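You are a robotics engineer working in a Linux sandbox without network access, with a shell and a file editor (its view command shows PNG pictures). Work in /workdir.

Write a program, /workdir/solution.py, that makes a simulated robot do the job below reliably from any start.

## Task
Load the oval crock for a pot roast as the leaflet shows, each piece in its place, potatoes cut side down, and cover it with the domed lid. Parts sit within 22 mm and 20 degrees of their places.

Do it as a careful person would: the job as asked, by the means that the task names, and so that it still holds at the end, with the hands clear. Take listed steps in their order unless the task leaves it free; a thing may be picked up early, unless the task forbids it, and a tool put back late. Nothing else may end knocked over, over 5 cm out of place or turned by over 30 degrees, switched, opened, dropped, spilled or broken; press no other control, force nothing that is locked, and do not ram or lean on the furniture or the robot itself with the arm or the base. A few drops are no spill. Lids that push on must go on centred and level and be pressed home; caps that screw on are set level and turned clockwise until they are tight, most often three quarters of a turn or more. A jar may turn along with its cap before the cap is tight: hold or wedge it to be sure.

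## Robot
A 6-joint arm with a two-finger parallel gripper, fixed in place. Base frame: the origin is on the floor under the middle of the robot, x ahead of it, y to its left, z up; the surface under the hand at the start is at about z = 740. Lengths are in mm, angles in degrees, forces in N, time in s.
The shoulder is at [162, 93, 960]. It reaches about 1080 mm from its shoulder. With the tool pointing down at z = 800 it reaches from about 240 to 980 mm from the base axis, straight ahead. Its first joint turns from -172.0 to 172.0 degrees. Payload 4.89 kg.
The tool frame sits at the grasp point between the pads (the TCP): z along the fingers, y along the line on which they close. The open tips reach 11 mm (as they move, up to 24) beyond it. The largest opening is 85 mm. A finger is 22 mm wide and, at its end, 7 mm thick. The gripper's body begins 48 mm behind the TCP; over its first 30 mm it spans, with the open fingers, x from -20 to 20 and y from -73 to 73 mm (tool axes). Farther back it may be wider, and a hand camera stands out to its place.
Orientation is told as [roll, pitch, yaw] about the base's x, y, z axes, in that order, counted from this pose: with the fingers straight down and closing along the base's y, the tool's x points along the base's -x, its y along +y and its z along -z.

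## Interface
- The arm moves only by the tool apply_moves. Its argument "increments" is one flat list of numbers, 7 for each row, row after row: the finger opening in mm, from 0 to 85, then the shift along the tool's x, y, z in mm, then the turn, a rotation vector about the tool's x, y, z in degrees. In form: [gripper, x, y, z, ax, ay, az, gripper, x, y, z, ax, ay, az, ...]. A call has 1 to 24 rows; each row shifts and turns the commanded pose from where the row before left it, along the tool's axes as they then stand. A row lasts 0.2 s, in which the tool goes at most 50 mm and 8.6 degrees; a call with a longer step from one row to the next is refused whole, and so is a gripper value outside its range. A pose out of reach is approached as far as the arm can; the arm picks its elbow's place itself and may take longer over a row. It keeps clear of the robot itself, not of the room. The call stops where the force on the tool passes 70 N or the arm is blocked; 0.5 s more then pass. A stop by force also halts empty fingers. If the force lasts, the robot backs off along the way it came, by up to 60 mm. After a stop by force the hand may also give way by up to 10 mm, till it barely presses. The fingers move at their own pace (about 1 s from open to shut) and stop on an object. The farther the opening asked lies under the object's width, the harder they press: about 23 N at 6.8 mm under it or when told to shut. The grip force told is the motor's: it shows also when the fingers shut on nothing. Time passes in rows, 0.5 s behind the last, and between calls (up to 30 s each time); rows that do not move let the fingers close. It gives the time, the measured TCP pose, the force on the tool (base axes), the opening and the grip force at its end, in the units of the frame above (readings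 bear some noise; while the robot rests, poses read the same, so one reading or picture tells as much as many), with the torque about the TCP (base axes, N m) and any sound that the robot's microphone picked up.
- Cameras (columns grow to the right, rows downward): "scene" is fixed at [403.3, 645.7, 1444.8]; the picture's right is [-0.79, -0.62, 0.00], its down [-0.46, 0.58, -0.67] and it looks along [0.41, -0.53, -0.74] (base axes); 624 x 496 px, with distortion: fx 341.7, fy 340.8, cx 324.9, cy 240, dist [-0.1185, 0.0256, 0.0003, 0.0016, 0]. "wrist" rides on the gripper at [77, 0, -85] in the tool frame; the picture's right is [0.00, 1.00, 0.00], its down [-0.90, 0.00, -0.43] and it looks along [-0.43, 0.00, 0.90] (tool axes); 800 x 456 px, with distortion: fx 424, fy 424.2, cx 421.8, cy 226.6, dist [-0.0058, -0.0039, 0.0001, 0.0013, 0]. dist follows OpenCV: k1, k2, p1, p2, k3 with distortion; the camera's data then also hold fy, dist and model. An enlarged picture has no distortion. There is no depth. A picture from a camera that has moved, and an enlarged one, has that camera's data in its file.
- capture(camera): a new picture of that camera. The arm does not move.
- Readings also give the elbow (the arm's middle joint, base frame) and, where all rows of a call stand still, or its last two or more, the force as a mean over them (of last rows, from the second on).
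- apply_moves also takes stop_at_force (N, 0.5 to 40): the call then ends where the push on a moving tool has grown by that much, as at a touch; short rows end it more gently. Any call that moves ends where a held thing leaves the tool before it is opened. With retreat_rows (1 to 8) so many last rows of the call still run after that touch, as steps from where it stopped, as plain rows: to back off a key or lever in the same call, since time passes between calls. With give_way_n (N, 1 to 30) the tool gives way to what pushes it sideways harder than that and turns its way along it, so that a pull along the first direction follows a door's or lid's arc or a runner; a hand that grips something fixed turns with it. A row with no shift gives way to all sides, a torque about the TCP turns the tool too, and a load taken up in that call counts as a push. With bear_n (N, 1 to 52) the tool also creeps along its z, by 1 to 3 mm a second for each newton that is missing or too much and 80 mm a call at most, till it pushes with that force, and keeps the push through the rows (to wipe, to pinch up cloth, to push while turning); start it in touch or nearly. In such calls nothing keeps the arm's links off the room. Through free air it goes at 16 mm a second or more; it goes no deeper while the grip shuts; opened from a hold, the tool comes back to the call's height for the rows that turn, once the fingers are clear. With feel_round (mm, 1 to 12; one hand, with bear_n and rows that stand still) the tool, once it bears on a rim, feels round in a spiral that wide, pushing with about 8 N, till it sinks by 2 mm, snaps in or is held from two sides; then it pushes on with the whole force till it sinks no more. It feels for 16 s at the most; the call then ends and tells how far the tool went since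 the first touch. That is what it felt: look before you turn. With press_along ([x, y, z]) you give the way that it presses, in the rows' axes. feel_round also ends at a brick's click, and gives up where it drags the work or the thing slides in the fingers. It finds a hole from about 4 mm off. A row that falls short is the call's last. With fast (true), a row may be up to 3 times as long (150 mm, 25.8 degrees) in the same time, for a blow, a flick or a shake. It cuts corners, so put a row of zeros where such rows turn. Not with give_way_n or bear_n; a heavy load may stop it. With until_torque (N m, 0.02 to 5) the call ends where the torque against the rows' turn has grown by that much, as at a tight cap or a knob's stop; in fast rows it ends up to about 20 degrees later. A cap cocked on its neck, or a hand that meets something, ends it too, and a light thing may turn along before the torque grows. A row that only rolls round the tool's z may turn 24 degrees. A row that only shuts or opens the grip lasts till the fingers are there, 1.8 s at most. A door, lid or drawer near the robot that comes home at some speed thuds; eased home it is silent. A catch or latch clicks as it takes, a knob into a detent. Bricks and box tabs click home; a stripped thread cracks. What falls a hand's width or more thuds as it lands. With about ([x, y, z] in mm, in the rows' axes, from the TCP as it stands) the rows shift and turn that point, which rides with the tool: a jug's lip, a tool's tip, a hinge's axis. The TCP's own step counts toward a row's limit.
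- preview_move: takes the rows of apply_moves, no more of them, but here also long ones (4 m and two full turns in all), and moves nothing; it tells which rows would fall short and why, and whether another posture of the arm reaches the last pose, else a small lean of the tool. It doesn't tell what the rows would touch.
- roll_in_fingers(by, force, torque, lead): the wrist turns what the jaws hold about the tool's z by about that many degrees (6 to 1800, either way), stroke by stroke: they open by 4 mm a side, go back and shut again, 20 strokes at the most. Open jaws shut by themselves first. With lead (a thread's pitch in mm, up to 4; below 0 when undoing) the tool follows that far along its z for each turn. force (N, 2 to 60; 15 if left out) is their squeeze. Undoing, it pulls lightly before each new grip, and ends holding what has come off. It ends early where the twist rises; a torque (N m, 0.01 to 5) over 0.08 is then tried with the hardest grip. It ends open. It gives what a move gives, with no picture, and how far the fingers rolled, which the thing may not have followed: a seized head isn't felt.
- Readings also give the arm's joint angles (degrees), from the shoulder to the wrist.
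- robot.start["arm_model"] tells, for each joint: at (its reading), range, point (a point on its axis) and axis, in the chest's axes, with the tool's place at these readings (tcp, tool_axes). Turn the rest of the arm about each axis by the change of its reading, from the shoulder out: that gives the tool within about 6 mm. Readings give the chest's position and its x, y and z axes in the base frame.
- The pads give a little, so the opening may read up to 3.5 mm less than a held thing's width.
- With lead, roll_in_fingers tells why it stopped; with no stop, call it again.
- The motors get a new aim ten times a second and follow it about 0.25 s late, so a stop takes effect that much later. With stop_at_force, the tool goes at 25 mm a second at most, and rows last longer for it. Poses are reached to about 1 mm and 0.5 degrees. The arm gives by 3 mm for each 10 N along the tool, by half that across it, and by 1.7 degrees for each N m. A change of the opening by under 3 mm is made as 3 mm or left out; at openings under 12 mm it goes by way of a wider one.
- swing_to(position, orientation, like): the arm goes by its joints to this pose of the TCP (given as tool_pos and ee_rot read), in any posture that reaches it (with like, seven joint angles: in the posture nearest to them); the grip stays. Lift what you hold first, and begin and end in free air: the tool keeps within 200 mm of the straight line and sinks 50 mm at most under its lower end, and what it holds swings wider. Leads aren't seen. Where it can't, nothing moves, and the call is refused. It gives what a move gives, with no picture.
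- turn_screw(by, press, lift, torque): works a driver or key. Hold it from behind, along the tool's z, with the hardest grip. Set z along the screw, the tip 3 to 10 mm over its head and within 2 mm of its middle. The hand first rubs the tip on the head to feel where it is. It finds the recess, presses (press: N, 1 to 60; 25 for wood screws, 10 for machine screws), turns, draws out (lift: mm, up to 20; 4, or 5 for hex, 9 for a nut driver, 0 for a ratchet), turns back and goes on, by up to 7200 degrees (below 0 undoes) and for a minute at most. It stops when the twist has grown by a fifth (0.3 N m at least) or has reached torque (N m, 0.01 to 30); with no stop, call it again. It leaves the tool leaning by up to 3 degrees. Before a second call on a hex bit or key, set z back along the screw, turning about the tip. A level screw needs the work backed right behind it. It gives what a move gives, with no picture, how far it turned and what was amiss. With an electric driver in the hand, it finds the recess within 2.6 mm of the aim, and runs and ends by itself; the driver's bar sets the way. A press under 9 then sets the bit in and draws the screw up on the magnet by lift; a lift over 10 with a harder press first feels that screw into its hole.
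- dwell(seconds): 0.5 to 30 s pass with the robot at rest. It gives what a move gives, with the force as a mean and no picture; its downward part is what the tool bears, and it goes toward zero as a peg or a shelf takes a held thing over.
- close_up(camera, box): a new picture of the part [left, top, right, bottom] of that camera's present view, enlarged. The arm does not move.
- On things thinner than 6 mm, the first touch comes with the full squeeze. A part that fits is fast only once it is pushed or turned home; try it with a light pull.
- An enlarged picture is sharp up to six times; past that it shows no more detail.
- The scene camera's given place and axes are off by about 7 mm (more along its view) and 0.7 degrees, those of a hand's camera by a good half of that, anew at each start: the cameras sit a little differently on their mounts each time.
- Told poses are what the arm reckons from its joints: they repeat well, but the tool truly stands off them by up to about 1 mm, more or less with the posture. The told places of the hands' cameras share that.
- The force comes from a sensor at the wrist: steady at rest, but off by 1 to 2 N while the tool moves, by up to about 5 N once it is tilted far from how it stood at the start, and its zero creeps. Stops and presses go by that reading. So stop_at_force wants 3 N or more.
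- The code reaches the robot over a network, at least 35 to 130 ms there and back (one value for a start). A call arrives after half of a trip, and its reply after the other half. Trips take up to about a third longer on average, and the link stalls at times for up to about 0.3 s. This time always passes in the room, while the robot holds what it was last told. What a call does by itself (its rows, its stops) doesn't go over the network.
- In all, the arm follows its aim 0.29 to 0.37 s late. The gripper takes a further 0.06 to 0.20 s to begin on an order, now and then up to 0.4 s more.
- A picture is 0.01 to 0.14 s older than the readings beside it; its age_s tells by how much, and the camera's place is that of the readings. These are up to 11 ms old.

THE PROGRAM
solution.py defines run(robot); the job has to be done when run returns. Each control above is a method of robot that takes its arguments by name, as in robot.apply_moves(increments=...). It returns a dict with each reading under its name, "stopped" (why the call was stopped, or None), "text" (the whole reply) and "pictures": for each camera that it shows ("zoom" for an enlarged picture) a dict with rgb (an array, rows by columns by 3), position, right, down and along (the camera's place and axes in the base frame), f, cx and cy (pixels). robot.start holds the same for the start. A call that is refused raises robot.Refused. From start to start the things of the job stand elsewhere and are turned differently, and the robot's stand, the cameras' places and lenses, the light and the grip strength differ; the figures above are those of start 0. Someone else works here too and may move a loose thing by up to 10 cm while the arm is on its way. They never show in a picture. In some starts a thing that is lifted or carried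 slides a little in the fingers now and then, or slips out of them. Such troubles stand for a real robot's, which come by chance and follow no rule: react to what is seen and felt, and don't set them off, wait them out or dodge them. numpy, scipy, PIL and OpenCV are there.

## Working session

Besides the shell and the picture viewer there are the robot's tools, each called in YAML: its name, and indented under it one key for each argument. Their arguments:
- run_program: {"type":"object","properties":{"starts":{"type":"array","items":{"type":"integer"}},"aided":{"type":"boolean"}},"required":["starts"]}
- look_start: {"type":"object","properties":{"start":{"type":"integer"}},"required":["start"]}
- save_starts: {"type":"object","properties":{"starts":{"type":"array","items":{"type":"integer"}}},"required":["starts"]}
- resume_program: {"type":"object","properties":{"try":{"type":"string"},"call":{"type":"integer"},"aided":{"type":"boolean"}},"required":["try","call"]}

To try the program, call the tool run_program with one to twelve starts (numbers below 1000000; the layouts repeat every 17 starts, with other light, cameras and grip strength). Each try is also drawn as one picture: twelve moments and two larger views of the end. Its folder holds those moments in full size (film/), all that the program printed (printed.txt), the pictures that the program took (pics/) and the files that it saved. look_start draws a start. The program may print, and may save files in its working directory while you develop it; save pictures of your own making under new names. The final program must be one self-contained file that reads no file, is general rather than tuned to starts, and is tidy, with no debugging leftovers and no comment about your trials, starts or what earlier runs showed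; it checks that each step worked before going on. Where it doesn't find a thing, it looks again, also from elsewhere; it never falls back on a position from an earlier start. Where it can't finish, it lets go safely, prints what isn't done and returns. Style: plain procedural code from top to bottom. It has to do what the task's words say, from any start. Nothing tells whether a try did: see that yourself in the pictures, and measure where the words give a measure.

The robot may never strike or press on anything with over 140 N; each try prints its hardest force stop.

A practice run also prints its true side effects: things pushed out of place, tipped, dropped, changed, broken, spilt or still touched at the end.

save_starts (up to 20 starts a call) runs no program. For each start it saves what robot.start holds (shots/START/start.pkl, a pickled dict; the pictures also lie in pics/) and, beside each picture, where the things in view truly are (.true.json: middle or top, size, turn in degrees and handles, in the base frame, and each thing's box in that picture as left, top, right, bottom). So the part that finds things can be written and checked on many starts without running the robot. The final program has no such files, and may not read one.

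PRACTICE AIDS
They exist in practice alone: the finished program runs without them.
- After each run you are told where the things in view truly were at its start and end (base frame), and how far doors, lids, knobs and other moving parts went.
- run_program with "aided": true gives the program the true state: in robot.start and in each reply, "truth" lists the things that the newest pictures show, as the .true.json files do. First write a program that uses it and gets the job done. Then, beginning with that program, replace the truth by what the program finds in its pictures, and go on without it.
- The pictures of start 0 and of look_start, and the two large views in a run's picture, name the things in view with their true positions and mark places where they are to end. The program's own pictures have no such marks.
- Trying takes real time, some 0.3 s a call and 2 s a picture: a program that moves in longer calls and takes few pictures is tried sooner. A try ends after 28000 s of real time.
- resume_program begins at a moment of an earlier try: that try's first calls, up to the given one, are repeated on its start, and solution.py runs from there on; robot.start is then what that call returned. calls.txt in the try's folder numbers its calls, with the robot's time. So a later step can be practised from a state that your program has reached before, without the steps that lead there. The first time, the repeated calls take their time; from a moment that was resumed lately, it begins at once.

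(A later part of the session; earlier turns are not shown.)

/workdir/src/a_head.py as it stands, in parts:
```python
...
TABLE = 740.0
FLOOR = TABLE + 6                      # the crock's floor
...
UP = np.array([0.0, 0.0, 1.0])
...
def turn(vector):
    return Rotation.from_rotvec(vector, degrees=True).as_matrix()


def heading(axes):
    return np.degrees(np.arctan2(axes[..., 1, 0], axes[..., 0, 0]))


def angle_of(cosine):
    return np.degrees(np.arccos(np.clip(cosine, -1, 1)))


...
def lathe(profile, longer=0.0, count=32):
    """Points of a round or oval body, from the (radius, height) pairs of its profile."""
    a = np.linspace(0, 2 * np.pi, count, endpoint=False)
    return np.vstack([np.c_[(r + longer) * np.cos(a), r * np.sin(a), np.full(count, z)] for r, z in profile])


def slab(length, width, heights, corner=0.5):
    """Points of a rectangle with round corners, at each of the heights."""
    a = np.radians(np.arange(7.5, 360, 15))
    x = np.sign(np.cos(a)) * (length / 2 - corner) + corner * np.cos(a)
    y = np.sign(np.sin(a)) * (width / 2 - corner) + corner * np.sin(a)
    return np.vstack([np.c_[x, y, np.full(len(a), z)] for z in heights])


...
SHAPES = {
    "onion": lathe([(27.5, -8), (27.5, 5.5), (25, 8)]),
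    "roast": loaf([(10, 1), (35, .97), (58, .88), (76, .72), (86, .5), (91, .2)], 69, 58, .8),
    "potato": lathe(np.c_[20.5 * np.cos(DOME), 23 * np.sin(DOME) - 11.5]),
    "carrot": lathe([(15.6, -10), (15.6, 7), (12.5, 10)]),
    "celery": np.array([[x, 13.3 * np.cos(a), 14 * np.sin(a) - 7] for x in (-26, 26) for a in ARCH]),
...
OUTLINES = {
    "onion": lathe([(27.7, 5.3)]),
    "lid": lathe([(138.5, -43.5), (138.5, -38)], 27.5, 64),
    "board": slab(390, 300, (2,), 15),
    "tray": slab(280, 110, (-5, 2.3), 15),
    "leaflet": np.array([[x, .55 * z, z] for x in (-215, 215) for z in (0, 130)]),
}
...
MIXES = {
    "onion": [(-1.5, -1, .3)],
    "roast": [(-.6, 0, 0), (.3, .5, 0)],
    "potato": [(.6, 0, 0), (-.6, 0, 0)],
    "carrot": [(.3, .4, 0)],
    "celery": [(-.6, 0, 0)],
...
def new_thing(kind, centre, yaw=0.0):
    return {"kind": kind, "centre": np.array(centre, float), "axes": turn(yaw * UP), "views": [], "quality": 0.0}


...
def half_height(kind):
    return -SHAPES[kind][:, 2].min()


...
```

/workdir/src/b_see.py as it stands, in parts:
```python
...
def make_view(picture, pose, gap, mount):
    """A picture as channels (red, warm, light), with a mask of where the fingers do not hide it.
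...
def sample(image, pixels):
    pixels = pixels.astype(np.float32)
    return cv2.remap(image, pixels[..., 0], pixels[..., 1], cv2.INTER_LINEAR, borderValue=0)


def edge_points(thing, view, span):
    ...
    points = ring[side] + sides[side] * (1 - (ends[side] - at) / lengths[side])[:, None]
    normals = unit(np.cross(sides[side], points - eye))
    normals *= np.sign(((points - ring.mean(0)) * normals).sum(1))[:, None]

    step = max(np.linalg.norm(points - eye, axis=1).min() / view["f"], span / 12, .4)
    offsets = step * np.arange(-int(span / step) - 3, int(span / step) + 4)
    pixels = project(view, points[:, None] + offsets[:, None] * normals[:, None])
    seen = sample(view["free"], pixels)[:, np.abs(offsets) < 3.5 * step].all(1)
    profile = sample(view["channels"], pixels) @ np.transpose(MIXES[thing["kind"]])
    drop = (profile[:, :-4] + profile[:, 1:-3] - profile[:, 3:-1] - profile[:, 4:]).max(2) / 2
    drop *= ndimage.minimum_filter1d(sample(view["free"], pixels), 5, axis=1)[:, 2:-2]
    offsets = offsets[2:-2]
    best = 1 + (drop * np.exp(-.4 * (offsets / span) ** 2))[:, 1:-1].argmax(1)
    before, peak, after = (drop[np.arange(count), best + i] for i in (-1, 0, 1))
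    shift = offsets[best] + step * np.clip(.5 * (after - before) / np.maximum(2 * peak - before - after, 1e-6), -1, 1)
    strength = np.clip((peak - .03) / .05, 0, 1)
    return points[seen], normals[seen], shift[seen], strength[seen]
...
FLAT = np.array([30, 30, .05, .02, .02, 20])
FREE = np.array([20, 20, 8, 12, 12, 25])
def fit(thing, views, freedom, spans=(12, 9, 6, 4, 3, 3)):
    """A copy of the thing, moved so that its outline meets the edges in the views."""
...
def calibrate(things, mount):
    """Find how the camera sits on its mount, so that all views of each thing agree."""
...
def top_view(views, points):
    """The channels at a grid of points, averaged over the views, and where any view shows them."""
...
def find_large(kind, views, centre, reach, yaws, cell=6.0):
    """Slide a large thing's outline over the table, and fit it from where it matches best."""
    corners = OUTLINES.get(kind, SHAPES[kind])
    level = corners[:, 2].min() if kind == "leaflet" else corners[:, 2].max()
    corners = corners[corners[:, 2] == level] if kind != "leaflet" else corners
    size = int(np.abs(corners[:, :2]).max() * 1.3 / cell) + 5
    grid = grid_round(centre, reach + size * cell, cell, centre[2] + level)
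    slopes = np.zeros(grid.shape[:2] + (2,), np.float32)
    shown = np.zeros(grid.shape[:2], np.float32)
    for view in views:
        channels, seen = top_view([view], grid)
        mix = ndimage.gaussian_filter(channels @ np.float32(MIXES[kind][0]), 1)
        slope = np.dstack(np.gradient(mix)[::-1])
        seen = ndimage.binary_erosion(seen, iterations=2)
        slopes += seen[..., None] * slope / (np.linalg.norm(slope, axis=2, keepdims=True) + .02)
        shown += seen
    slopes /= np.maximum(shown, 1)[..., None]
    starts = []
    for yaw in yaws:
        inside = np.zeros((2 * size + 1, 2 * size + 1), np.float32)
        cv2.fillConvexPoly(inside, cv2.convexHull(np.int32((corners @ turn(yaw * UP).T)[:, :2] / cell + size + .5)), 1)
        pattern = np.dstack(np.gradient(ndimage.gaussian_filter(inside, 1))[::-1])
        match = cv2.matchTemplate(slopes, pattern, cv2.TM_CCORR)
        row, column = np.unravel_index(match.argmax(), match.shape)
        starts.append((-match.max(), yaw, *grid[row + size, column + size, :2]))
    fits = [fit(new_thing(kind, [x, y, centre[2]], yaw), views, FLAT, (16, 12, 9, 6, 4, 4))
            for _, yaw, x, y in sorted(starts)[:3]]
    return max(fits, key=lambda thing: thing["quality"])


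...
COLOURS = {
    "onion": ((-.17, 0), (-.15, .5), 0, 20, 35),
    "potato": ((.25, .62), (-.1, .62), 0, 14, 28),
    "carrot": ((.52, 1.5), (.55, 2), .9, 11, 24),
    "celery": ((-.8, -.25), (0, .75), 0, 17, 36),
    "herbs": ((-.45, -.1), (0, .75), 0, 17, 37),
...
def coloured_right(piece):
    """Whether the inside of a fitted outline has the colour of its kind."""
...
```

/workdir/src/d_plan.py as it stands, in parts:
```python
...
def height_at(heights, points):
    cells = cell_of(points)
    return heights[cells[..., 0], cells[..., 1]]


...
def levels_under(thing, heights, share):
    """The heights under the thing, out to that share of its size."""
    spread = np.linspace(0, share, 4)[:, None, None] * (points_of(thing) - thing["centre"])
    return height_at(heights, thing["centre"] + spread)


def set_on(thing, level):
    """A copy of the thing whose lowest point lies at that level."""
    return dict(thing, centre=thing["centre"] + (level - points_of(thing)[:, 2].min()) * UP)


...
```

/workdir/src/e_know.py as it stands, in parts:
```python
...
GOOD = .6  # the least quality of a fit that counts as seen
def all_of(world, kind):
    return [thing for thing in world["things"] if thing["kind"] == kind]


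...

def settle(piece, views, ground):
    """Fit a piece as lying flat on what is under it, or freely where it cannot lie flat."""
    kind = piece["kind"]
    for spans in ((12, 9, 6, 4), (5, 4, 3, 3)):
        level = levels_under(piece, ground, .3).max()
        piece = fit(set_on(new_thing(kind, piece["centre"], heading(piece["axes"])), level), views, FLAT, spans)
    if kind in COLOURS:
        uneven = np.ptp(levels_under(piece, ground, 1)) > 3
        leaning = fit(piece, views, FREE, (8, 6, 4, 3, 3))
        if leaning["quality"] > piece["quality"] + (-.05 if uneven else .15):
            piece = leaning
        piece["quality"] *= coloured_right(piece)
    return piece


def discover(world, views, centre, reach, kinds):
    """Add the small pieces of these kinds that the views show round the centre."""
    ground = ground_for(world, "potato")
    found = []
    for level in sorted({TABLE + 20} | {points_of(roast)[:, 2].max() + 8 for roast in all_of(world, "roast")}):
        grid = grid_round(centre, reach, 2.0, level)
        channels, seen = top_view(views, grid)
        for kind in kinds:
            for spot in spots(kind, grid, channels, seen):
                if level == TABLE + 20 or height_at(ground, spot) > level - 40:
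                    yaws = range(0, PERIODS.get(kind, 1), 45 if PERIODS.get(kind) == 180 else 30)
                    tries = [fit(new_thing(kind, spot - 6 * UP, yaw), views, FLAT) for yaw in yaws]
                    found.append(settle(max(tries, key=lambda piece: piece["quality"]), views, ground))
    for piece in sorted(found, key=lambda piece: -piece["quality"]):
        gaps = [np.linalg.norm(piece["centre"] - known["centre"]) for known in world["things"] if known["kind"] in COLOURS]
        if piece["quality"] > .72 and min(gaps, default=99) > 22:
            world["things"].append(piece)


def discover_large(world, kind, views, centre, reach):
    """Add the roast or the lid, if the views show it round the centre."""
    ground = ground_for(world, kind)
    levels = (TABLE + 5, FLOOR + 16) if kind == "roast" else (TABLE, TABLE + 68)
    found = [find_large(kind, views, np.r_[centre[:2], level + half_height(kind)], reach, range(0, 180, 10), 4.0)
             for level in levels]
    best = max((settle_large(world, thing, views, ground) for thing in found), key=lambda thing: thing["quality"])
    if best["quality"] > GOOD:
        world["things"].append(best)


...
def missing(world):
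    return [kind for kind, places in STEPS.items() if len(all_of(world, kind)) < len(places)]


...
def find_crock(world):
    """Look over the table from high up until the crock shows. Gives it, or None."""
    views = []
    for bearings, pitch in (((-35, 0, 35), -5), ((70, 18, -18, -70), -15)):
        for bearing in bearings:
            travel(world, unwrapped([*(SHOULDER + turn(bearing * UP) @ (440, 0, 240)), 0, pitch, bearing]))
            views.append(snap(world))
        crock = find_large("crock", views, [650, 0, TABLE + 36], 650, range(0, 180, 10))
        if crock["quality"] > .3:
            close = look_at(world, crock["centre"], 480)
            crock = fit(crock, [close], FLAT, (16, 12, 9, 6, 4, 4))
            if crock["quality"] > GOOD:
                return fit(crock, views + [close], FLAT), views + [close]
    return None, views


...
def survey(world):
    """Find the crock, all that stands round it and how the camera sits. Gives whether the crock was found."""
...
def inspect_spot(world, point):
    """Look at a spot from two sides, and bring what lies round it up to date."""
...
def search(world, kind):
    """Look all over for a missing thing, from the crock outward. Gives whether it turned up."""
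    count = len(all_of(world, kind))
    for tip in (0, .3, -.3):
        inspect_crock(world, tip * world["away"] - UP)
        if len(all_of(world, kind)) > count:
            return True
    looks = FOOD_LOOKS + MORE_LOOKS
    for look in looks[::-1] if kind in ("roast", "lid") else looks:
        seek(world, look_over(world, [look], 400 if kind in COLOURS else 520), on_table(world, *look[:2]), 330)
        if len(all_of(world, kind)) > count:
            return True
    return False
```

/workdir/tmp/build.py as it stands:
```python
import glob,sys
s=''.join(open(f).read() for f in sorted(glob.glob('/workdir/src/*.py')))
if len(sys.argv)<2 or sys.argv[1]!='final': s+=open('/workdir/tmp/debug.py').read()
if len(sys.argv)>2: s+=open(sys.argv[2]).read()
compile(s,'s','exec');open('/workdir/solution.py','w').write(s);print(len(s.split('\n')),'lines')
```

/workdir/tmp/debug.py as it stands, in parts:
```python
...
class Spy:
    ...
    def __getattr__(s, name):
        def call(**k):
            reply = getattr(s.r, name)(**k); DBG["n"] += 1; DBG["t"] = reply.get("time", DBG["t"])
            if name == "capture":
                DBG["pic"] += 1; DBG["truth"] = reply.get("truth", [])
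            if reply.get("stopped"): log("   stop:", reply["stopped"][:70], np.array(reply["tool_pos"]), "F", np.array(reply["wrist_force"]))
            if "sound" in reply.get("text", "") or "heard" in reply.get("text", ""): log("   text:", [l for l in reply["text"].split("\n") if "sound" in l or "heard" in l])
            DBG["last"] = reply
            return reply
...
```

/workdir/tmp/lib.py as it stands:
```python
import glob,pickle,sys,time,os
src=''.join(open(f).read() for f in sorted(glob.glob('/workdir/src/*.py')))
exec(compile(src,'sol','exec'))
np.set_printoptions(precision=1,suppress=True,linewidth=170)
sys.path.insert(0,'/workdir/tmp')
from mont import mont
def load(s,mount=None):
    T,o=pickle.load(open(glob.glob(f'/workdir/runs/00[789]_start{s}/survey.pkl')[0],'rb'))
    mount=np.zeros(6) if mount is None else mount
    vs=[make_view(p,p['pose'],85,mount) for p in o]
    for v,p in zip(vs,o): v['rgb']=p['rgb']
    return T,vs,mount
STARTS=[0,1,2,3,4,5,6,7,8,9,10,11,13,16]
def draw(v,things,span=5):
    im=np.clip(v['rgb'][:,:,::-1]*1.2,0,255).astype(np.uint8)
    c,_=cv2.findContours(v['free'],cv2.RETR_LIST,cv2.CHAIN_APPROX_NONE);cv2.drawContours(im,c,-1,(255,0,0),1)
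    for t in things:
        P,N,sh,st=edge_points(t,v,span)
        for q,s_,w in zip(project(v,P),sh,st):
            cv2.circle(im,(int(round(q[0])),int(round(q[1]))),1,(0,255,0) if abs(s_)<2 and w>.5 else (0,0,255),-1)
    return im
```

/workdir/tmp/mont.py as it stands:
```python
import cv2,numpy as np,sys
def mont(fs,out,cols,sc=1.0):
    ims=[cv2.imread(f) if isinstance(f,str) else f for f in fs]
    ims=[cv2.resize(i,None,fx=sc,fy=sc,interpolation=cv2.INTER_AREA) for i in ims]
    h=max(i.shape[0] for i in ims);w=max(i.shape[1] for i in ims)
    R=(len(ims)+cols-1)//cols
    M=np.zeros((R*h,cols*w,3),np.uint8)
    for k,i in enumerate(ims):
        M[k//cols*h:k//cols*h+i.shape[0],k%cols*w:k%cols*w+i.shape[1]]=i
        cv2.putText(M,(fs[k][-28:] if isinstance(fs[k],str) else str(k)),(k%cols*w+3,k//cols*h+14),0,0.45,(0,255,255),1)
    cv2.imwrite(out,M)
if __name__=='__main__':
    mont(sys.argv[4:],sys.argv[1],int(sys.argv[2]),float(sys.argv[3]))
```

View /workdir/runs/009_start0/film.png

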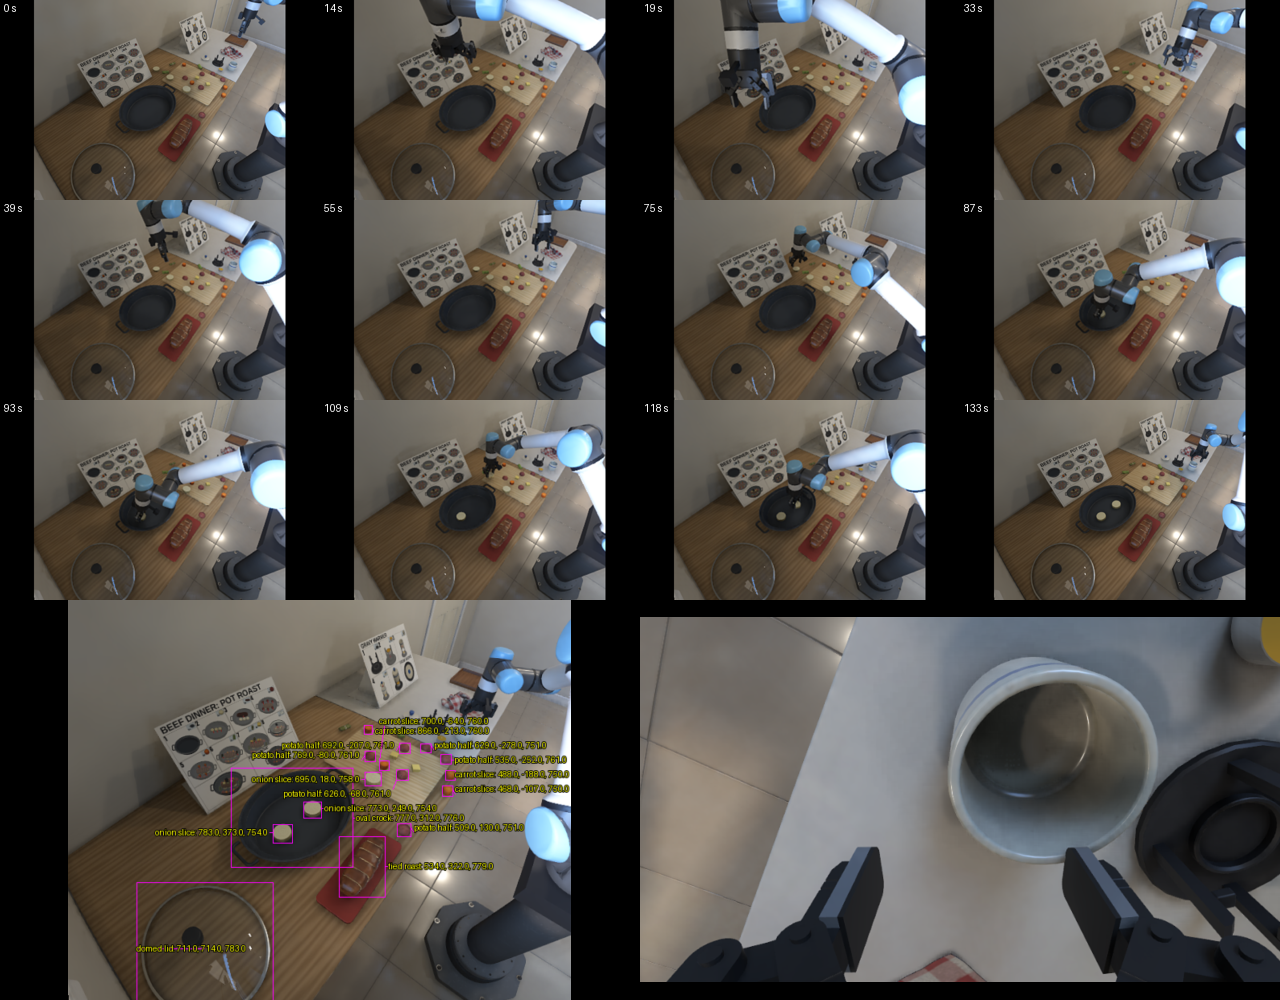

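```bash
cd /workdir && ls runs/009_start0/pics | head -8 && cat >> tmp/lib.py <<'E'
import json
def run_views(run,idx=None):
    sh=pickle.load(open(f'/workdir/runs/{run}/shots.pkl','rb'))
    fs=sorted(glob.glob(f'/workdir/runs/{run}/pics/*wrist.png'))
    fs=fs[len(fs)-len(sh):]
    out={}
    for s,f in zip(sh,fs):
        if idx is not None and s['pic'] not in idx: continue
        p=json.load(open(f[:-4]+'.json'));p['rgb']=cv2.imread(f)[:,:,::-1]
        v=make_view(p,s['pose'],s['gap'],sh[-1]['mount']);v['rgb']=p['rgb'];v['shot']=s;out[s['pic']]=v
    return out
E
cat > tmp/show.py <<'E'
# show.py run cols scale pic...  : pictures with the outlines of what was known at the NEXT picture (or -n: at this one)
exec(open('/workdir/tmp/lib.py').read())
run=sys.argv[1];cols=int(sys.argv[2]);sc=float(sys.argv[3]);raw='-r' in sys.argv;now='-n' in sys.argv
idx=[int(a) for a in sys.argv[4:] if a[0]!='-']
V=run_views(run,idx);sh={s['pic']:s for s in pickle.load(open(f'/workdir/runs/{run}/shots.pkl','rb'))}
ims=[]
for i in idx:
    s=sh[i] if now else sh.get(i+1,sh[i]);th=s['things']+([sh[i]['held']] if sh[i]['held'] else [])
    ims.append(np.clip(V[i]['rgb'][:,:,::-1]*1.3,0,255).astype(np.uint8) if raw else draw(V[i],[t for t in th if t['kind'] not in('leaflet',)]))
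mont(ims,'/workdir/tmp/a.png',cols,sc)
E
python3 tmp/show.py 009_start0 2 1 -n 14 15 17 18 16 19
```

```text
000_scene.json
000_scene.png
000_wrist.json
000_wrist.png
002_wrist.json
002_wrist.png
005_wrist.json
005_wrist.png
```

View /workdir/tmp/a.png

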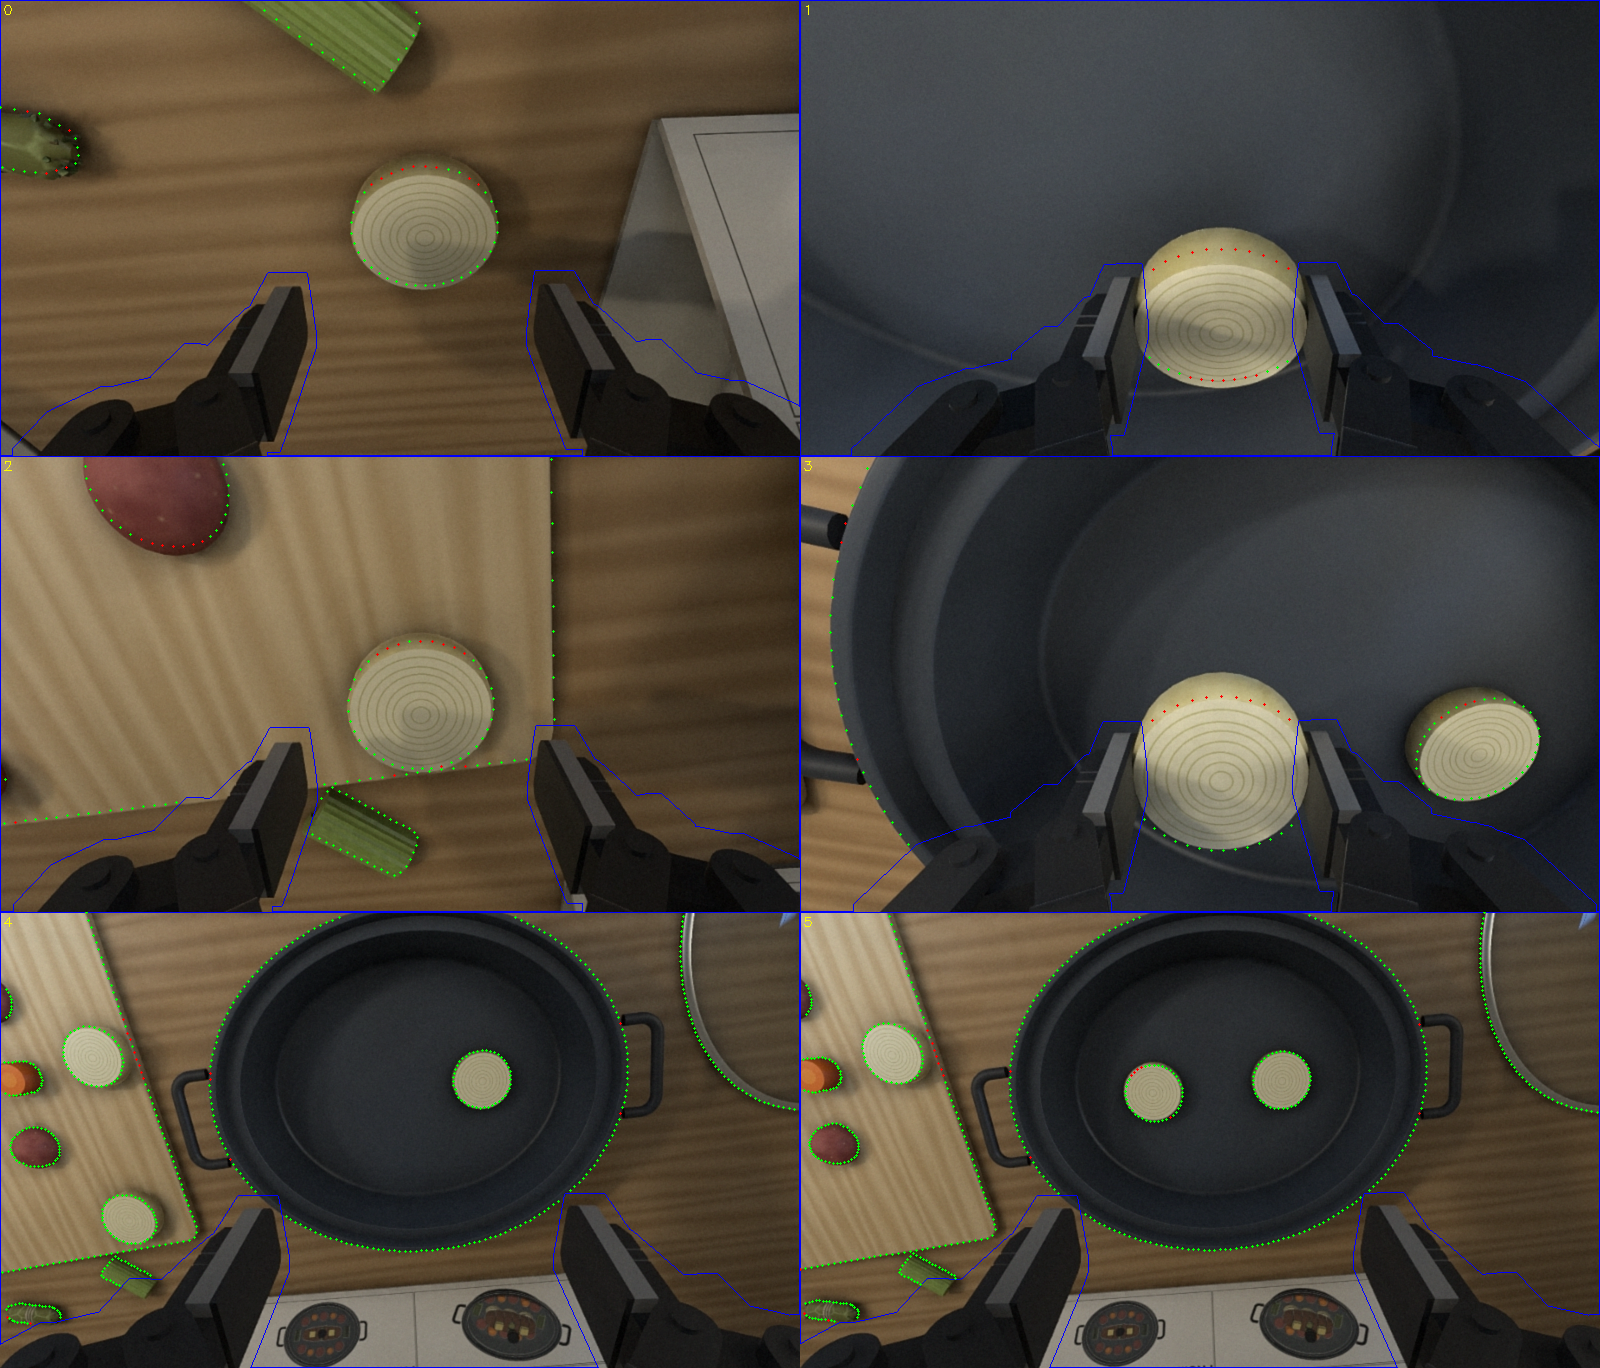

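```bash
cd /workdir && python3 - <<'E'
import re
s=open('src/a_head.py').read()
s=s.replace('''lathe([(27.5, -8), (27.5, 5.5), (25, 8)])''','''lathe([(27.3, -8), (27.3, 8)])''')
s=s.replace('''    "onion": lathe([(27.7, 5.3)]),
''','').replace('''    "board": slab(390, 300, (2,), 15),
    "tray": slab(280, 110, (-5, 2.3), 15),
''','')
open('src/a_head.py','w').write(s)
s=open('src/b_see.py').read()
s=s.replace('''    profile = sample(view["channels"]''','''    if thing["kind"] == "onion":  # its side is the colour of wood, so only its upper rim counts
        seen &= (points - thing["centre"]) @ thing["axes"][:, 2] > 7
    profile = sample(view["channels"]''')
s=s.replace('''    level = corners[:, 2].min() if kind == "leaflet" else corners[:, 2].max()
    corners = corners[corners[:, 2] == level] if kind != "leaflet" else corners
''','''    level = corners[np.abs(corners[:, 0]) > np.abs(corners[:, 0]).max() - .1, 2].mean() * (kind != "leaflet")
''')
old=s[s.index('    slopes = np.zeros(grid.shape[:2] + (2,)'):s.index('    return max(fits, key')]
new='''    tops = [top_view([view], grid) for view in views]
    patterns = []
    for yaw in yaws:
        inside = np.zeros((2 * size + 1, 2 * size + 1), np.float32)
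        cv2.fillConvexPoly(inside, cv2.convexHull(np.int32((corners @ turn(yaw * UP).T)[:, :2] / cell + size + .5)), 1)
        patterns.append(np.dstack(np.gradient(ndimage.gaussian_filter(inside, 1))))
    fits = []
    for mix in MIXES[kind]:
        slopes, shown = np.zeros(grid.shape[:2] + (2,), np.float32), np.zeros(grid.shape[:2], np.float32)
        for channels, seen in tops:
            slope = np.dstack(np.gradient(ndimage.gaussian_filter(channels @ np.float32(mix), 1)))
            seen = ndimage.binary_erosion(seen, iterations=2)
            slopes += seen[..., None] * slope / (np.linalg.norm(slope, axis=2, keepdims=True) + .02)
            shown += seen
        slopes /= np.maximum(shown, 1)[..., None]
        starts = []
        for yaw, pattern in zip(yaws, patterns):
            _, best, _, (column, row) = cv2.minMaxLoc(cv2.matchTemplate(slopes, pattern, cv2.TM_CCORR))
            starts.append((-best, yaw, *grid[row + size, column + size, :2]))
        fits += [fit(new_thing(kind, [x, y, centre[2]], yaw), views, FLAT, (16, 12, 9, 6, 4, 4))
                 for _, yaw, x, y in sorted(starts)[:3]]
'''
s=s.replace(old,new)
open('src/b_see.py','w').write(s)
s=open('src/e_know.py').read()
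s=s.replace('''        if piece["quality"] > .72 and min(gaps, default=99) > 22:''','''        if piece["quality"] > .75 and min(gaps, default=99) > 22 and piece["kind"] in missing(world):''')
s=s.replace('''    levels = (TABLE + 5, FLOOR + 16) if''','''    levels = (TABLE + 10, FLOOR + 16) if''')
s=s.replace('''        if len(all_of(world, kind)) > count:
            return True
    return False
''','''        if len(all_of(world, kind)) > count:
            inspect_spot(world, all_of(world, kind)[-1]["centre"])
        if len(all_of(world, kind)) > count:
            return True
    return False
''')
open('src/e_know.py','w').write(s)
s=open('tmp/debug.py').read()
s=s.replace('''            DBG["last"] = reply''','''            if "wrist_force" in reply: DBG["last"] = reply''')
open('tmp/debug.py','w').write(s)
E
cat > tmp/t7.py <<'E'
# offline: the survey's computing part on stored views
exec(open('/workdir/tmp/lib.py').read())
ex=pickle.load(open('tmp/extra_truth.pkl','rb'))
for s in ([int(a) for a in sys.argv[1:]] or STARTS):
    t0=time.time()
    T,vs,mount=load(s)
    q=[vs[0],vs[1],vs[2],vs[4],vs[3],vs[4],vs[5]]+vs[6:]
    q=[dict(v) for v in q]
    def snap(w): return q.pop(0)
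    def travel(*a,**k): return True
    def look_at(w,*a,**k): return snap(w)
    w={'things':[],'failed':[],'held':None,'mount':mount}
    survey(w)
    E={}
    for t in w['things']:
        L=[x for x in T+ex[s] if t['kind'][:4] in x['name']]
        if L:
            x=min(L,key=lambda x:np.linalg.norm(np.array(x['centre'])-t['centre']));e=t['centre']-x['centre']
            if 'tilt' in x: E.setdefault(t['kind'],[]).append((np.hypot(*e[:2]),abs(e[2]),abs(angle_of(t['axes'][2,2])-x['tilt']),1-t['quality']))
            elif np.hypot(*e[:2])>12: print('  BAD',t['kind'],t['centre'])
    print(s,missing(w),len(w['things']),' '.join('%s %.1f/%.0f/%.0f/%.2f'%(k[:3],*np.max(v,0)[:3],1-np.max(v,0)[3]) for k,v in E.items()),'%.0fs'%(time.time()-t0))
E
python3 tmp/t7.py 0 1 2 3 4 5 6 > tmp/o1.txt & python3 tmp/t7.py 7 8 9 10 11 13 16 > tmp/o2.txt; wait; cat tmp/o1.txt tmp/o2.txt
```

```text
0 [] 24 cro 0.3/0/0/0.88 roa 1.2/0/0/0.90 lid 1.0/1/0/1.00 oni 0.7/0/0/0.99 pot 1.2/1/2/0.99 car 1.5/0/0/0.98 15s
1 [] 24 cro 1.2/0/0/0.83 roa 1.1/0/0/0.88 lid 0.3/1/0/0.99 oni 1.2/3/12/1.00 pot 2.5/2/26/0.97 car 0.9/0/27/0.83 16s
2 [] 24 cro 0.2/0/0/0.89 roa 1.2/0/0/0.90 lid 1.6/1/0/1.00 oni 1.6/3/11/1.00 pot 2.0/2/18/0.93 car 1.4/0/0/1.00 15s
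3 [] 24 cro 2.1/0/0/0.82 roa 2.4/0/0/0.89 lid 1.9/1/0/1.00 oni 1.1/1/1/1.00 pot 1.2/2/17/1.00 car 1.6/0/0/0.97 16s
4 [] 24 cro 0.2/0/0/0.89 roa 1.5/0/0/0.89 lid 1.2/1/0/1.00 oni 1.1/0/0/0.83 pot 1.3/3/3/0.84 car 1.2/1/2/0.78 15s
5 [] 24 cro 1.0/0/0/0.93 roa 0.4/0/0/0.93 lid 1.2/1/0/1.00 oni 0.9/0/0/1.00 pot 1.9/1/0/1.00 car 2.1/0/0/1.00 15s
6 [] 24 cro 0.4/0/0/0.91 roa 0.5/0/0/0.91 lid 1.0/1/0/1.00 oni 1.0/2/8/1.00 pot 1.9/1/13/0.98 car 0.9/0/0/0.97 15s
7 [] 24 cro 1.4/0/0/0.86 roa 1.6/0/0/0.95 lid 1.8/1/0/1.00 oni 1.7/0/0/1.00 pot 2.4/1/8/1.00 car 1.6/0/0/1.00 16s
8 [] 24 cro 0.5/0/0/0.95 roa 1.4/0/0/0.90 lid 1.3/1/0/1.00 oni 1.6/1/0/1.00 pot 1.9/6/17/0.95 car 2.1/0/0/0.99 16s
9 [] 24 cro 0.1/0/0/0.92 roa 1.2/0/0/0.89 lid 1.1/1/0/1.00 oni 1.3/2/3/1.00 pot 1.1/2/4/1.00 car 1.3/0/0/1.00 16s
10 [] 23 cro 1.7/0/0/0.86 roa 2.5/10/0/0.83 lid 1.0/1/0/1.00 oni 1.0/0/0/1.00 pot 1.7/1/13/1.00 car 2.0/2/1/1.00 15s
11 ['onion', 'roast', 'potato', 'carrot', 'celery', 'herbs', 'butter', 'lid'] 0  1s
13 [] 24 cro 0.1/0/0/0.84 roa 2.0/0/0/0.84 lid 1.6/1/0/0.99 oni 0.6/2/1/1.00 pot 2.1/1/15/0.96 car 1.3/0/0/0.91 15s
16 [] 24 cro 2.5/0/0/0.81 roa 1.3/0/0/0.92 lid 2.7/1/0/0.99 oni 2.1/1/2/1.00 pot 2.9/3/15/0.96 car 1.7/0/0/0.99 15s
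```

```bash
cd /workdir && python3 - <<'E'
s=open('src/e_know.py').read()
old=s[s.index('def settle(piece'):s.index('def discover(world')]
new='''LEANS = turn([[lean * np.cos(a), lean * np.sin(a), 0] for lean in range(0, 37, 3)
              for a in np.radians(np.arange(0, 360, 15 if lean else 360))])


def at_rest(piece, ground):
    """The piece as it would rest on uneven ground; where that is in doubt, as its height suggests."""
    kind = piece["kind"]
    sole = np.vstack([SHAPES[kind] * (share, share, 0) for share in np.linspace(.1, 1, 10)]) - half_height(kind) * UP
    axes = LEANS @ turn(heading(piece["axes"]) * UP)
    offsets = np.unique(sole.round(1), axis=0) @ axes.transpose(0, 2, 1)
    ways = []
    for shift in [np.zeros(3)] + [turn(yaw * UP)[0] * 3.5 for yaw in range(0, 360, 45)]:
        levels = (height_at(ground, piece["centre"] + shift + offsets) - offsets[..., 2]).max(1)
        best = (levels + .5 * (1 - LEANS[:, 2, 2]) ** .5).argmin()
        ways.append((abs(levels[best] - piece["centre"][2]) + 1.5 * shift.any(), best, levels[best]))
    _, best, level = min(ways)
    return dict(piece, centre=np.r_[piece["centre"][:2], level], axes=axes[best])


def settle(piece, views, ground):
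    """Fit a piece as resting on the ground, or freely if that suits the views much better."""
    kind = piece["kind"]
    for spans in ((12, 9, 6, 4), (5, 4, 3, 3)):
        level = levels_under(piece, ground, .3).max()
        piece = fit(set_on(new_thing(kind, piece["centre"], heading(piece["axes"])), level), views, FLAT, spans)
    if kind in COLOURS:
        free = fit(piece, views, FREE, (8, 6, 4, 3, 3))
        if np.ptp(levels_under(piece, ground, 1.15)) > 3:
            piece = fit(at_rest(free, ground), views, FLAT, (4, 3, 3))
        piece = free if free["quality"] > piece["quality"] + .15 else piece
        piece["quality"] *= coloured_right(piece)
    return piece


'''
s=s.replace(old,new)
old=s[s.index('            close = look_at(world, crock["centre"], 480)'):s.index('    return None, views')]
new='''            views.append(look_at(world, crock["centre"], 480))
            crock = fit(crock, views[-1:], FLAT + (0, 0, 15, 0, 0, 0), (16, 12, 9, 6, 4, 4))
            if crock["quality"] > GOOD:
                crock = dict(set_on(crock, TABLE), views=views)
                calibrate([crock], world["mount"])
                return crock, views
'''
s=s.replace(old,new)
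open('src/e_know.py','w').write(s)
E
cat > tmp/t8.py <<'E'
exec(open('/workdir/tmp/lib.py').read())
F=pickle.load(open('tmp/fits.pkl','rb'))
mount,th=F[10];T,vs,mount=load(10,mount);c=th[-6];tr=th[-4];print(tr['centre'],heading(tr['axes']),c['centre'],heading(c['axes']),fit(tr,vs,FLAT)['quality'])
t=find_large('tray',vs,tr['centre']+[5,5,0],160,heading(c['axes'])+np.arange(-24,25,4));print(t['centre'],heading(t['axes']),t['quality'])
E
python3 tmp/t8.py; python3 tmp/t7.py 0 1 2 3 4 5 6 > tmp/o1.txt & python3 tmp/t7.py 7 8 9 10 11 13 16 > tmp/o2.txt; wait; cat tmp/o1.txt tmp/o2.txt
```

```text
[573.9 412.5 745. ] 91.02524251041224 [818.4 397.2 776. ] 92.48599949083757 0.8405779973845307
[574.1 412.5 745. ] 91.06042246291693 0.8403974105298797
0 [] 24 cro 0.4/0/0/0.88 roa 1.2/0/0/0.90 lid 0.9/1/0/1.00 oni 0.7/0/0/1.00 pot 1.4/1/0/0.99 car 1.5/0/0/0.98 19s
1 [] 24 cro 1.1/0/0/0.82 roa 1.1/0/0/0.89 lid 0.4/1/0/0.99 oni 0.6/0/1/1.00 pot 1.0/1/10/0.98 car 0.9/0/1/0.87 20s
2 [] 24 cro 0.3/0/0/0.89 roa 1.2/0/0/0.90 lid 1.9/1/0/1.00 oni 1.5/0/2/1.00 pot 2.0/1/1/0.89 car 1.4/0/0/1.00 20s
3 [] 24 cro 2.1/0/0/0.81 roa 2.4/0/0/0.90 lid 1.7/1/0/1.00 oni 1.0/0/0/1.00 pot 1.0/1/3/1.00 car 1.6/0/0/0.98 23s
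4 [] 24 cro 0.2/0/0/0.89 roa 1.5/0/0/0.89 lid 1.2/1/0/1.00 oni 1.1/0/0/0.83 pot 1.6/1/0/0.81 car 1.4/0/0/0.79 21s
5 [] 24 cro 1.0/0/0/0.93 roa 0.4/0/0/0.93 lid 1.2/1/0/1.00 oni 0.8/0/0/1.00 pot 1.9/1/0/1.00 car 2.1/0/0/1.00 19s
6 [] 24 cro 0.4/0/0/0.91 roa 0.4/0/0/0.91 lid 1.1/1/0/1.00 oni 0.9/0/2/1.00 pot 1.4/1/1/0.98 car 0.9/0/0/0.96 20s
7 [] 24 cro 1.3/0/0/0.86 roa 1.5/0/0/0.94 lid 1.8/1/0/1.00 oni 1.7/0/0/1.00 pot 2.5/1/0/1.00 car 1.7/0/0/1.00 21s
8 [] 24 cro 0.8/0/0/0.95 roa 1.5/0/0/0.91 lid 1.4/1/0/0.99 oni 1.8/0/0/1.00 pot 1.8/1/2/0.95 car 2.0/0/0/0.99 19s
9 [] 24 cro 0.1/0/0/0.92 roa 0.9/0/0/0.90 lid 1.0/1/0/1.00 oni 1.2/0/0/1.00 pot 1.4/1/0/0.97 car 1.3/0/0/1.00 20s
10 [] 24 cro 1.7/0/0/0.86 roa 2.0/0/0/0.84 lid 1.1/1/0/1.00 oni 1.0/0/0/1.00 pot 4.5/1/2/0.93 car 2.1/0/0/1.00 21s
11 [] 24 cro 0.9/0/0/0.88 roa 1.0/0/0/0.89 lid 2.2/1/0/1.00 oni 1.1/0/0/1.00 pot 4.5/1/2/0.88 car 3.1/5/19/0.93 21s
13 [] 24 cro 0.1/0/0/0.83 roa 1.5/0/0/0.91 lid 1.1/1/0/0.99 oni 0.7/0/0/1.00 pot 1.8/1/1/0.97 car 1.2/0/0/0.92 20s
16 [] 24 cro 2.2/0/0/0.80 roa 1.6/0/0/0.90 lid 2.5/1/0/0.98 oni 1.9/0/0/1.00 pot 2.7/1/0/0.96 car 1.8/0/0/0.99 18s
```

```bash
cd /workdir && python3 tmp/build.py
```

```text
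1286 lines
```

run_program:
  starts: [0]
  aided: true

```text
start 0: the program ran to its end; ended at 702 s after 319 calls; force stops 0; side effects: pr butter broken; pr butter broken; picture: runs/010_start0/film.png
truly, at the start (base frame, mm): oval crock middle [777.0, 312.0, 776.0], turned -93.0 degrees; tied roast middle [534.0, 322.0, 779.0], turned -85.0 degrees; domed lid middle [711.0, 714.0, 783.0], turned -84.0 degrees; onion slice middle [859.0, -8.0, 758.0], turned -100.0 degrees; onion slice middle [695.0, 18.0, 758.0], turned -95.0 degrees; onion slice middle [1015.0, -30.0, 748.0], turned -99.0 degrees; potato half middle [629.0, -278.0, 751.0], turned -153.0 degrees; potato half middle [509.0, 130.0, 751.0], turned 77.0 degrees; potato half middle [769.0, -80.0, 761.0], turned 97.0 degrees; potato half middle [535.0, -252.0, 761.0], turned -146.0 degrees; potato half middle [692.0, -207.0, 761.0], turned 17.0 degrees; potato half middle [626.0, -68.0, 761.0], turned -89.0 degrees; carrot slice middle [468.0, -107.0, 750.0], turned 24.0 degrees; carrot slice middle [488.0, -188.0, 750.0], turned -67.0 degrees; carrot slice middle [866.0, -213.0, 760.0], turned 173.0 degrees; carrot slice middle [700.0, -64.0, 760.0], turned -91.0 degrees
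truly, at the end (base frame, mm): oval crock middle [777.0, 312.0, 776.0], turned -93.0 degrees; tied roast middle [776.0, 311.0, 791.0], turned -95.0 degrees; domed lid middle [777.0, 312.0, 843.0], turned 176.0 degrees; onion slice middle [772.0, 250.0, 754.0], turned -77.0 degrees; onion slice middle [777.0, 312.0, 754.0], turned -39.0 degrees; onion slice middle [782.0, 373.0, 754.0], turned -66.0 degrees; potato half middle [840.0, 396.0, 757.0], turned -34.0 degrees; potato half middle [721.0, 402.0, 757.0], turned 34.0 degrees; potato half middle [857.0, 307.0, 757.0], turned 124.0 degrees; potato half middle [829.0, 223.0, 757.0], turned -140.0 degrees; potato half middle [697.0, 317.0, 757.0], turned 60.0 degrees; potato half middle [710.0, 229.0, 757.0], turned -33.0 degrees; carrot slice middle [700.0, 363.0, 756.0], turned 73.0 degrees; carrot slice middle [852.0, 260.0, 756.0], turned 65.0 degrees; carrot slice middle [858.0, 354.0, 756.0], turned -177.0 degrees; carrot slice middle [695.0, 270.0, 756.0], turned -32.0 degrees
The crock is loaded and covered.
t=702 cpu=51 calls=319 {'MOVE': 20}
```

```bash
cd /workdir; grep -n -A200 'MOVE roast' runs/010_start0/log.txt | cut -c1-170 | sed 's/stopped in row \([0-9]*\): the force on the tool changed by as much as was ask/row \1/' | awk 'NR<=16 || NR>=56 && NR<=64 || NR>=88'
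```

```text
50:[69 158] MOVE roast[534.1 321.2 779. ] y95 t0 q0.88 -> [776.8 311.6 791. ] cost 0.4 [0. 0. 0.] [0. 0. 0.] 
51-[71 162]   aim pic 23 (array([-0.7,  1.5,  0. ]), 0) q0.78 err[-0.6  0.7 -0. ] ty-85.0 tt0 sz
52-[74 167]   fingers 53 -> 63.5 [533.9 322.8 784.5  -0.2   0.2  95.8] F [2.5 0.2 2.1]
53-[75 168]   pick True gap 63.1 F [-0.2 -0.2 -6.6]
54-[77 172]   set_down pic 24 [777.3 311.6 796.6   0.    0.   86.7] err[ 0.2  1.3 -0.1] ty-94.0 tt0 sz
55-[79 176]    stop: row 14 [777.  311.9 796.5] F [ 0.2  0.3 -4.4]
56-[80 178]   fingers 73 -> 73.0 [777.  311.9 796.7   0.2  -0.2  86.8] F [-0.4  0.   0.1]
57-[83 183]   inspected pic 25 roast[776.1 310.8 791. ] y87 t0 q0.90 err[-0.9 -0.2  0. ] ty-94.0 tt0 sz crock q0.97 err[ 0.  -0.2  0.1] ty
58-[83 183] MOVE potato[768.5 -80.3 761.4] y-1 t0 q1.00 -> [856.9 307.1 757.5] cost 0.0 [  0.   0. 345.] [  0.   0. 285.] 
59-[86 193]   aim pic 26 (array([ 1.3, -0.2,  0. ]), 0) q1.00 err[ 0.9 -0.5  0.4] ty97.0 tt0 sz
60-[89 198]   fingers 27 -> 40.7 [769.6 -80.6 773.4   0.    0.  -15.4] F [-0.2  0.2  1.3]
61-[90 199]   pick True gap 40.7 F [-0.1 -0.2 -0.5]
62-[92 203]   set_down pic 27 [856.7 306.9 769.5   0.    0.   11.7] err[ 1.   0.5 -0.3] ty124.0 tt0 sz
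63-[94 209]    stop: row 22 [856.9 307.5 769.6] F [-0.2  0.5  1.5]
64-[95 211]   fingers 47 -> 47.5 [856.9 307.5 769.5   0.1   0.   11.8] F [-0.3  0.2  0.8]
65-[98 216]   inspected pic 28 potato[856.9 306.5 757.5] y25 t0 q0.93 err[-0.1 -0.5  0.5] ty124.0 tt0 sz crock q0.96 err[ 0.4 -0.3  0.1] ty
105-[172 383]   inspected pic 43 potato[720.5 401.7 757.5] y-36 t0 q0.97 err[-0.5 -0.3  0.5] ty34.0 tt0 sz crock q0.97 err[ 0.2 -0.3  0.1] ty
106-[172 383] MOVE carrot[ 866.  -213.6  759.9] y-2 t0 q1.00 -> [859.4 352.8 756. ] cost 6.1 [  0.  -20.  337.5] [ -8.  -20.  262.5] 
107-[174 390]   aim pic 44 (array([ 2. , -0.2,  0. ]), 0) q1.00 err[ 2.  -0.7 -0.1] ty173.0 tt0 sz
108-[177 395]   fingers 17 -> 31.2 [ 863.4 -211.8  778.3   -0.1  -20.   -24.2] F [0.3 0.4 1.5]
109-[178 396]   pick True gap 31.2 F [0.2 0.2 0.5]
110-[180 402]   set_down pic 45 [855.  356.2 776.2  -8.  -20.  -11. ] err[ 2.3 -0.3  0.3] ty-176.0 tt7 sz
111-[182 408]    stop: row 24 [855.8 357.3 775.8] F [0.4 0.3 1.9]
112-[183 410]   fingers 37 -> 36.9 [855.8 357.3 775.8  -7.8 -20.2 -11.2] F [0.3 0.4 1.4]
113-[186 414]   inspected pic 46 carrot[858.7 353.5 756. ] y9 t0 q0.97 err[ 0.7 -0.5  0. ] ty-177.0 tt0 sz crock q0.97 err[ 0.3 -0.3  0.1] ty
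137-[230 514]   inspected pic 55 carrot[699.2 362.4 756. ] y53 t0 q1.00 err[-0.8 -0.6  0. ] ty73.0 tt0 sz crock q0.96 err[ 0.2 -0.3  0.2] ty
138-[230 514] MOVE celery[934.8 -49.6 747. ] y45 t0 q1.00 -> [770.2 196.5 753. ] cost 5.1 [  0.  10. 270.] [  0.   5. 270.] 
139-[232 519]   aim pic 56 (array([ 0.4, -0.3,  0. ]), 0) q1.00 
140-[235 524]   fingers 38 -> 48.3 [936.9 -51.7 766.4   0.4   9.5 -44.4] F [-0.5 -0.3  2.9]
141-[236 526]   pick True gap 48.3 F [-0.5 -0.1 -0.1]
142-[238 531]   set_down pic 57 [770.2 197.4 773.7   0.    5.   86.5] 
143-[240 538]    stop: row 24 [770.6 197.  773.6] F [-0.1 -0.2  1.3]
144-[241 540]   fingers 58 -> 58.9 [770.6 197.  773.6  -0.1   4.8  86.7] F [-0.1 -0.3  0.8]
145-[244 546]   inspected pic 58 celery[770.4 193.6 753. ] y176 t0 q0.97  crock q0.97 err[-0.  -0.3  0.2] ty
146-[244 546] MOVE celery[ 756.3 -295.3  747. ] y140 t0 q1.00 -> [783.7 427.  753. ] cost 3.2 [  0. -10.  90.] [  0. -10. 270.] 
147-[247 557]   aim pic 59 (array([-1.3, -0.8,  0. ]), 0) q1.00 
148-[250 562]   fingers 38 -> 48.3 [ 756.4 -294.6  764.8   -0.2  -10.3 -130. ] F [-0.3  0.   2.6]
149-[251 563]   pick True gap 48.3 F [ 0.1 -0.4  0.6]
150-[254 572]   set_down pic 60 [783.5 425.  771.    0.  -10.   86.7] 
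151-[257 580]    stop: row 3e [783.4 424.6 770.7] F [ 0.3 -0.1  1.6]
152-[258 582]   fingers 58 -> 58.9 [783.4 424.7 770.6   0.1 -10.1  86.9] F [ 0.  -0.1  0.7]
153-[261 588]   inspected pic 61 celery[783.3 425.6 753. ] y-4 t0 q0.97  crock q0.97 err[ 0.  -0.6  0.2] ty
154-[261 588] MOVE herbs[ 958.  -175.1  747.5] y72 t0 q0.95 -> [775.5 310.4 827.5] cost 0.2 [  0.   0. 270.] [  0.   0. 270.] 
155-[264 596]   aim pic 62 (array([0.5, 0.1, 0. ]), 0) q0.87 
156-[267 602]   fingers 43 -> 55.1 [ 958.9 -175.2  762.3    0.     0.   -17.6] F [ 0.2 -0.5  3.2]
157-[268 603]   pick True gap 55.1 F [0.  0.2 0.2]
158-[270 608]   set_down pic 63 [775.6 310.9 842.3   0.    0.   85.1] 
159-[272 612]    stop: row 14 [775.9 310.5 842.5] F [-0.2 -0.3  1.2]
160-[273 614]   fingers 63 -> 63.1 [776.  310.5 842.7   0.5   0.   85.1] F [-0.2  0.   1. ]
161-[276 619]   inspected pic 64 herbs[775.2 309.4 827.5] y173 t0 q0.93  crock q0.97 err[ 0.1 -0.7  0.2] ty
162-[276 619] MOVE butter[ 700.  -140.3  756.4] y7 t0 q1.00 -> [779.3 355.1 825. ] cost 0.2 [0. 0. 0.] [  0.   0. 270.] 
163-[279 627]   aim pic 65 (array([0.8, 0.6, 0. ]), 0) q1.00 
164-[282 632]   fingers 13 -> 22.8 [ 700.3 -140.1  775.1   -0.3   -0.3    7.7] F [-0.1 -0.2  1.7]
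165-[283 633]   pick True gap 22.8 F [0.  0.  0.2]
166-[285 638]   set_down pic 66 [778.9 354.7 843.8   0.    0.   -4.8] 
167-[287 642]    stop: row 14 [779.6 355.2 845. ] F [-0.3  0.   1.2]
168-[288 644]   fingers 33 -> 32.7 [779.6 355.2 845.    0.2  -0.2  -4.9] F [-0.3  0.1  0.9]
169-[291 648]   inspected pic 67 butter[780.4 354.9 824.6] y-4 t6 q1.00  crock q0.97 err[ 0.4 -0.3  0.2] ty
170-[291 648] MOVE butter[ 602.7 -129.4  756.5] y38 t0 q1.00 -> [771.8 264.7 825. ] cost 0.1 [  0.   0. 270.] [  0.   0. 270.] 
171-[293 653]   aim pic 68 (array([ 0.8, -0.7,  0. ]), 1) q1.00 
172-[296 658]   fingers 13 -> 21.7 [ 603.1 -130.6  776.3    0.    -0.3  -50.9] F [-0.3  0.3  2.1]
173-[297 660]   pick True gap 21.7 F [ 0.1 -0.1  0.2]
174-[299 664]   set_down pic 69 [772.  264.1 844.9   0.    0.   -4.9] 
175-[301 669]    stop: row 14 [772.3 264.6 845.1] F [ 0.4 -0.3  2.4]
176-[302 670]   fingers 33 -> 32.7 [772.3 264.6 845.3   0.2  -0.3  -4.8] F [0.  0.  0.5]
177-[305 674]   inspected pic 70 butter[771.5 264.4 824.5] y86 t6 q0.90  crock q0.96 err[ 0.3 -0.3  0.2] ty
178-[305 674] MOVE lid[710.7 714.9 783.5] y6 t0 q1.00 -> [777.3 311.7 851.5] cost 1.4 [  0.  -15.   67.5] [  0.  -15.  247.5] 
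179-[307 680]   aim pic 71 (array([-0.3, -0.3,  0. ]), 0) q0.80 err[-0.6  0.6  0.5] ty-84.0 tt0 sz
180-[310 685]   fingers 26 -> 41.4 [709.6 711.1 828.4  -0.1 -14.8  74. ] F [ 0.8 -1.3  2. ]
181-[311 686]   pick True gap 41.4 F [ 0.3  0.2 -6.7]
182-[313 691]   set_down pic 72 [773.8 313.1 896.9   0.  -15.  -26. ] err[ 1.1 -0.2  0.2] ty176.0 tt0 sz
183-[316 698]   fingers 46 -> 46.0 [774.2 313.  887.7   0.5 -15.4 -26. ] F [0.3 0.2 1.2]
184-[319 702]   inspected pic 73 lid[779.9 316.  851.5] y-100 t0 q0.77 err[2.9 4.  8.5] ty176.0 tt0 sz crock q0.97 err[ 0.3 -0.2  0.2] ty
```

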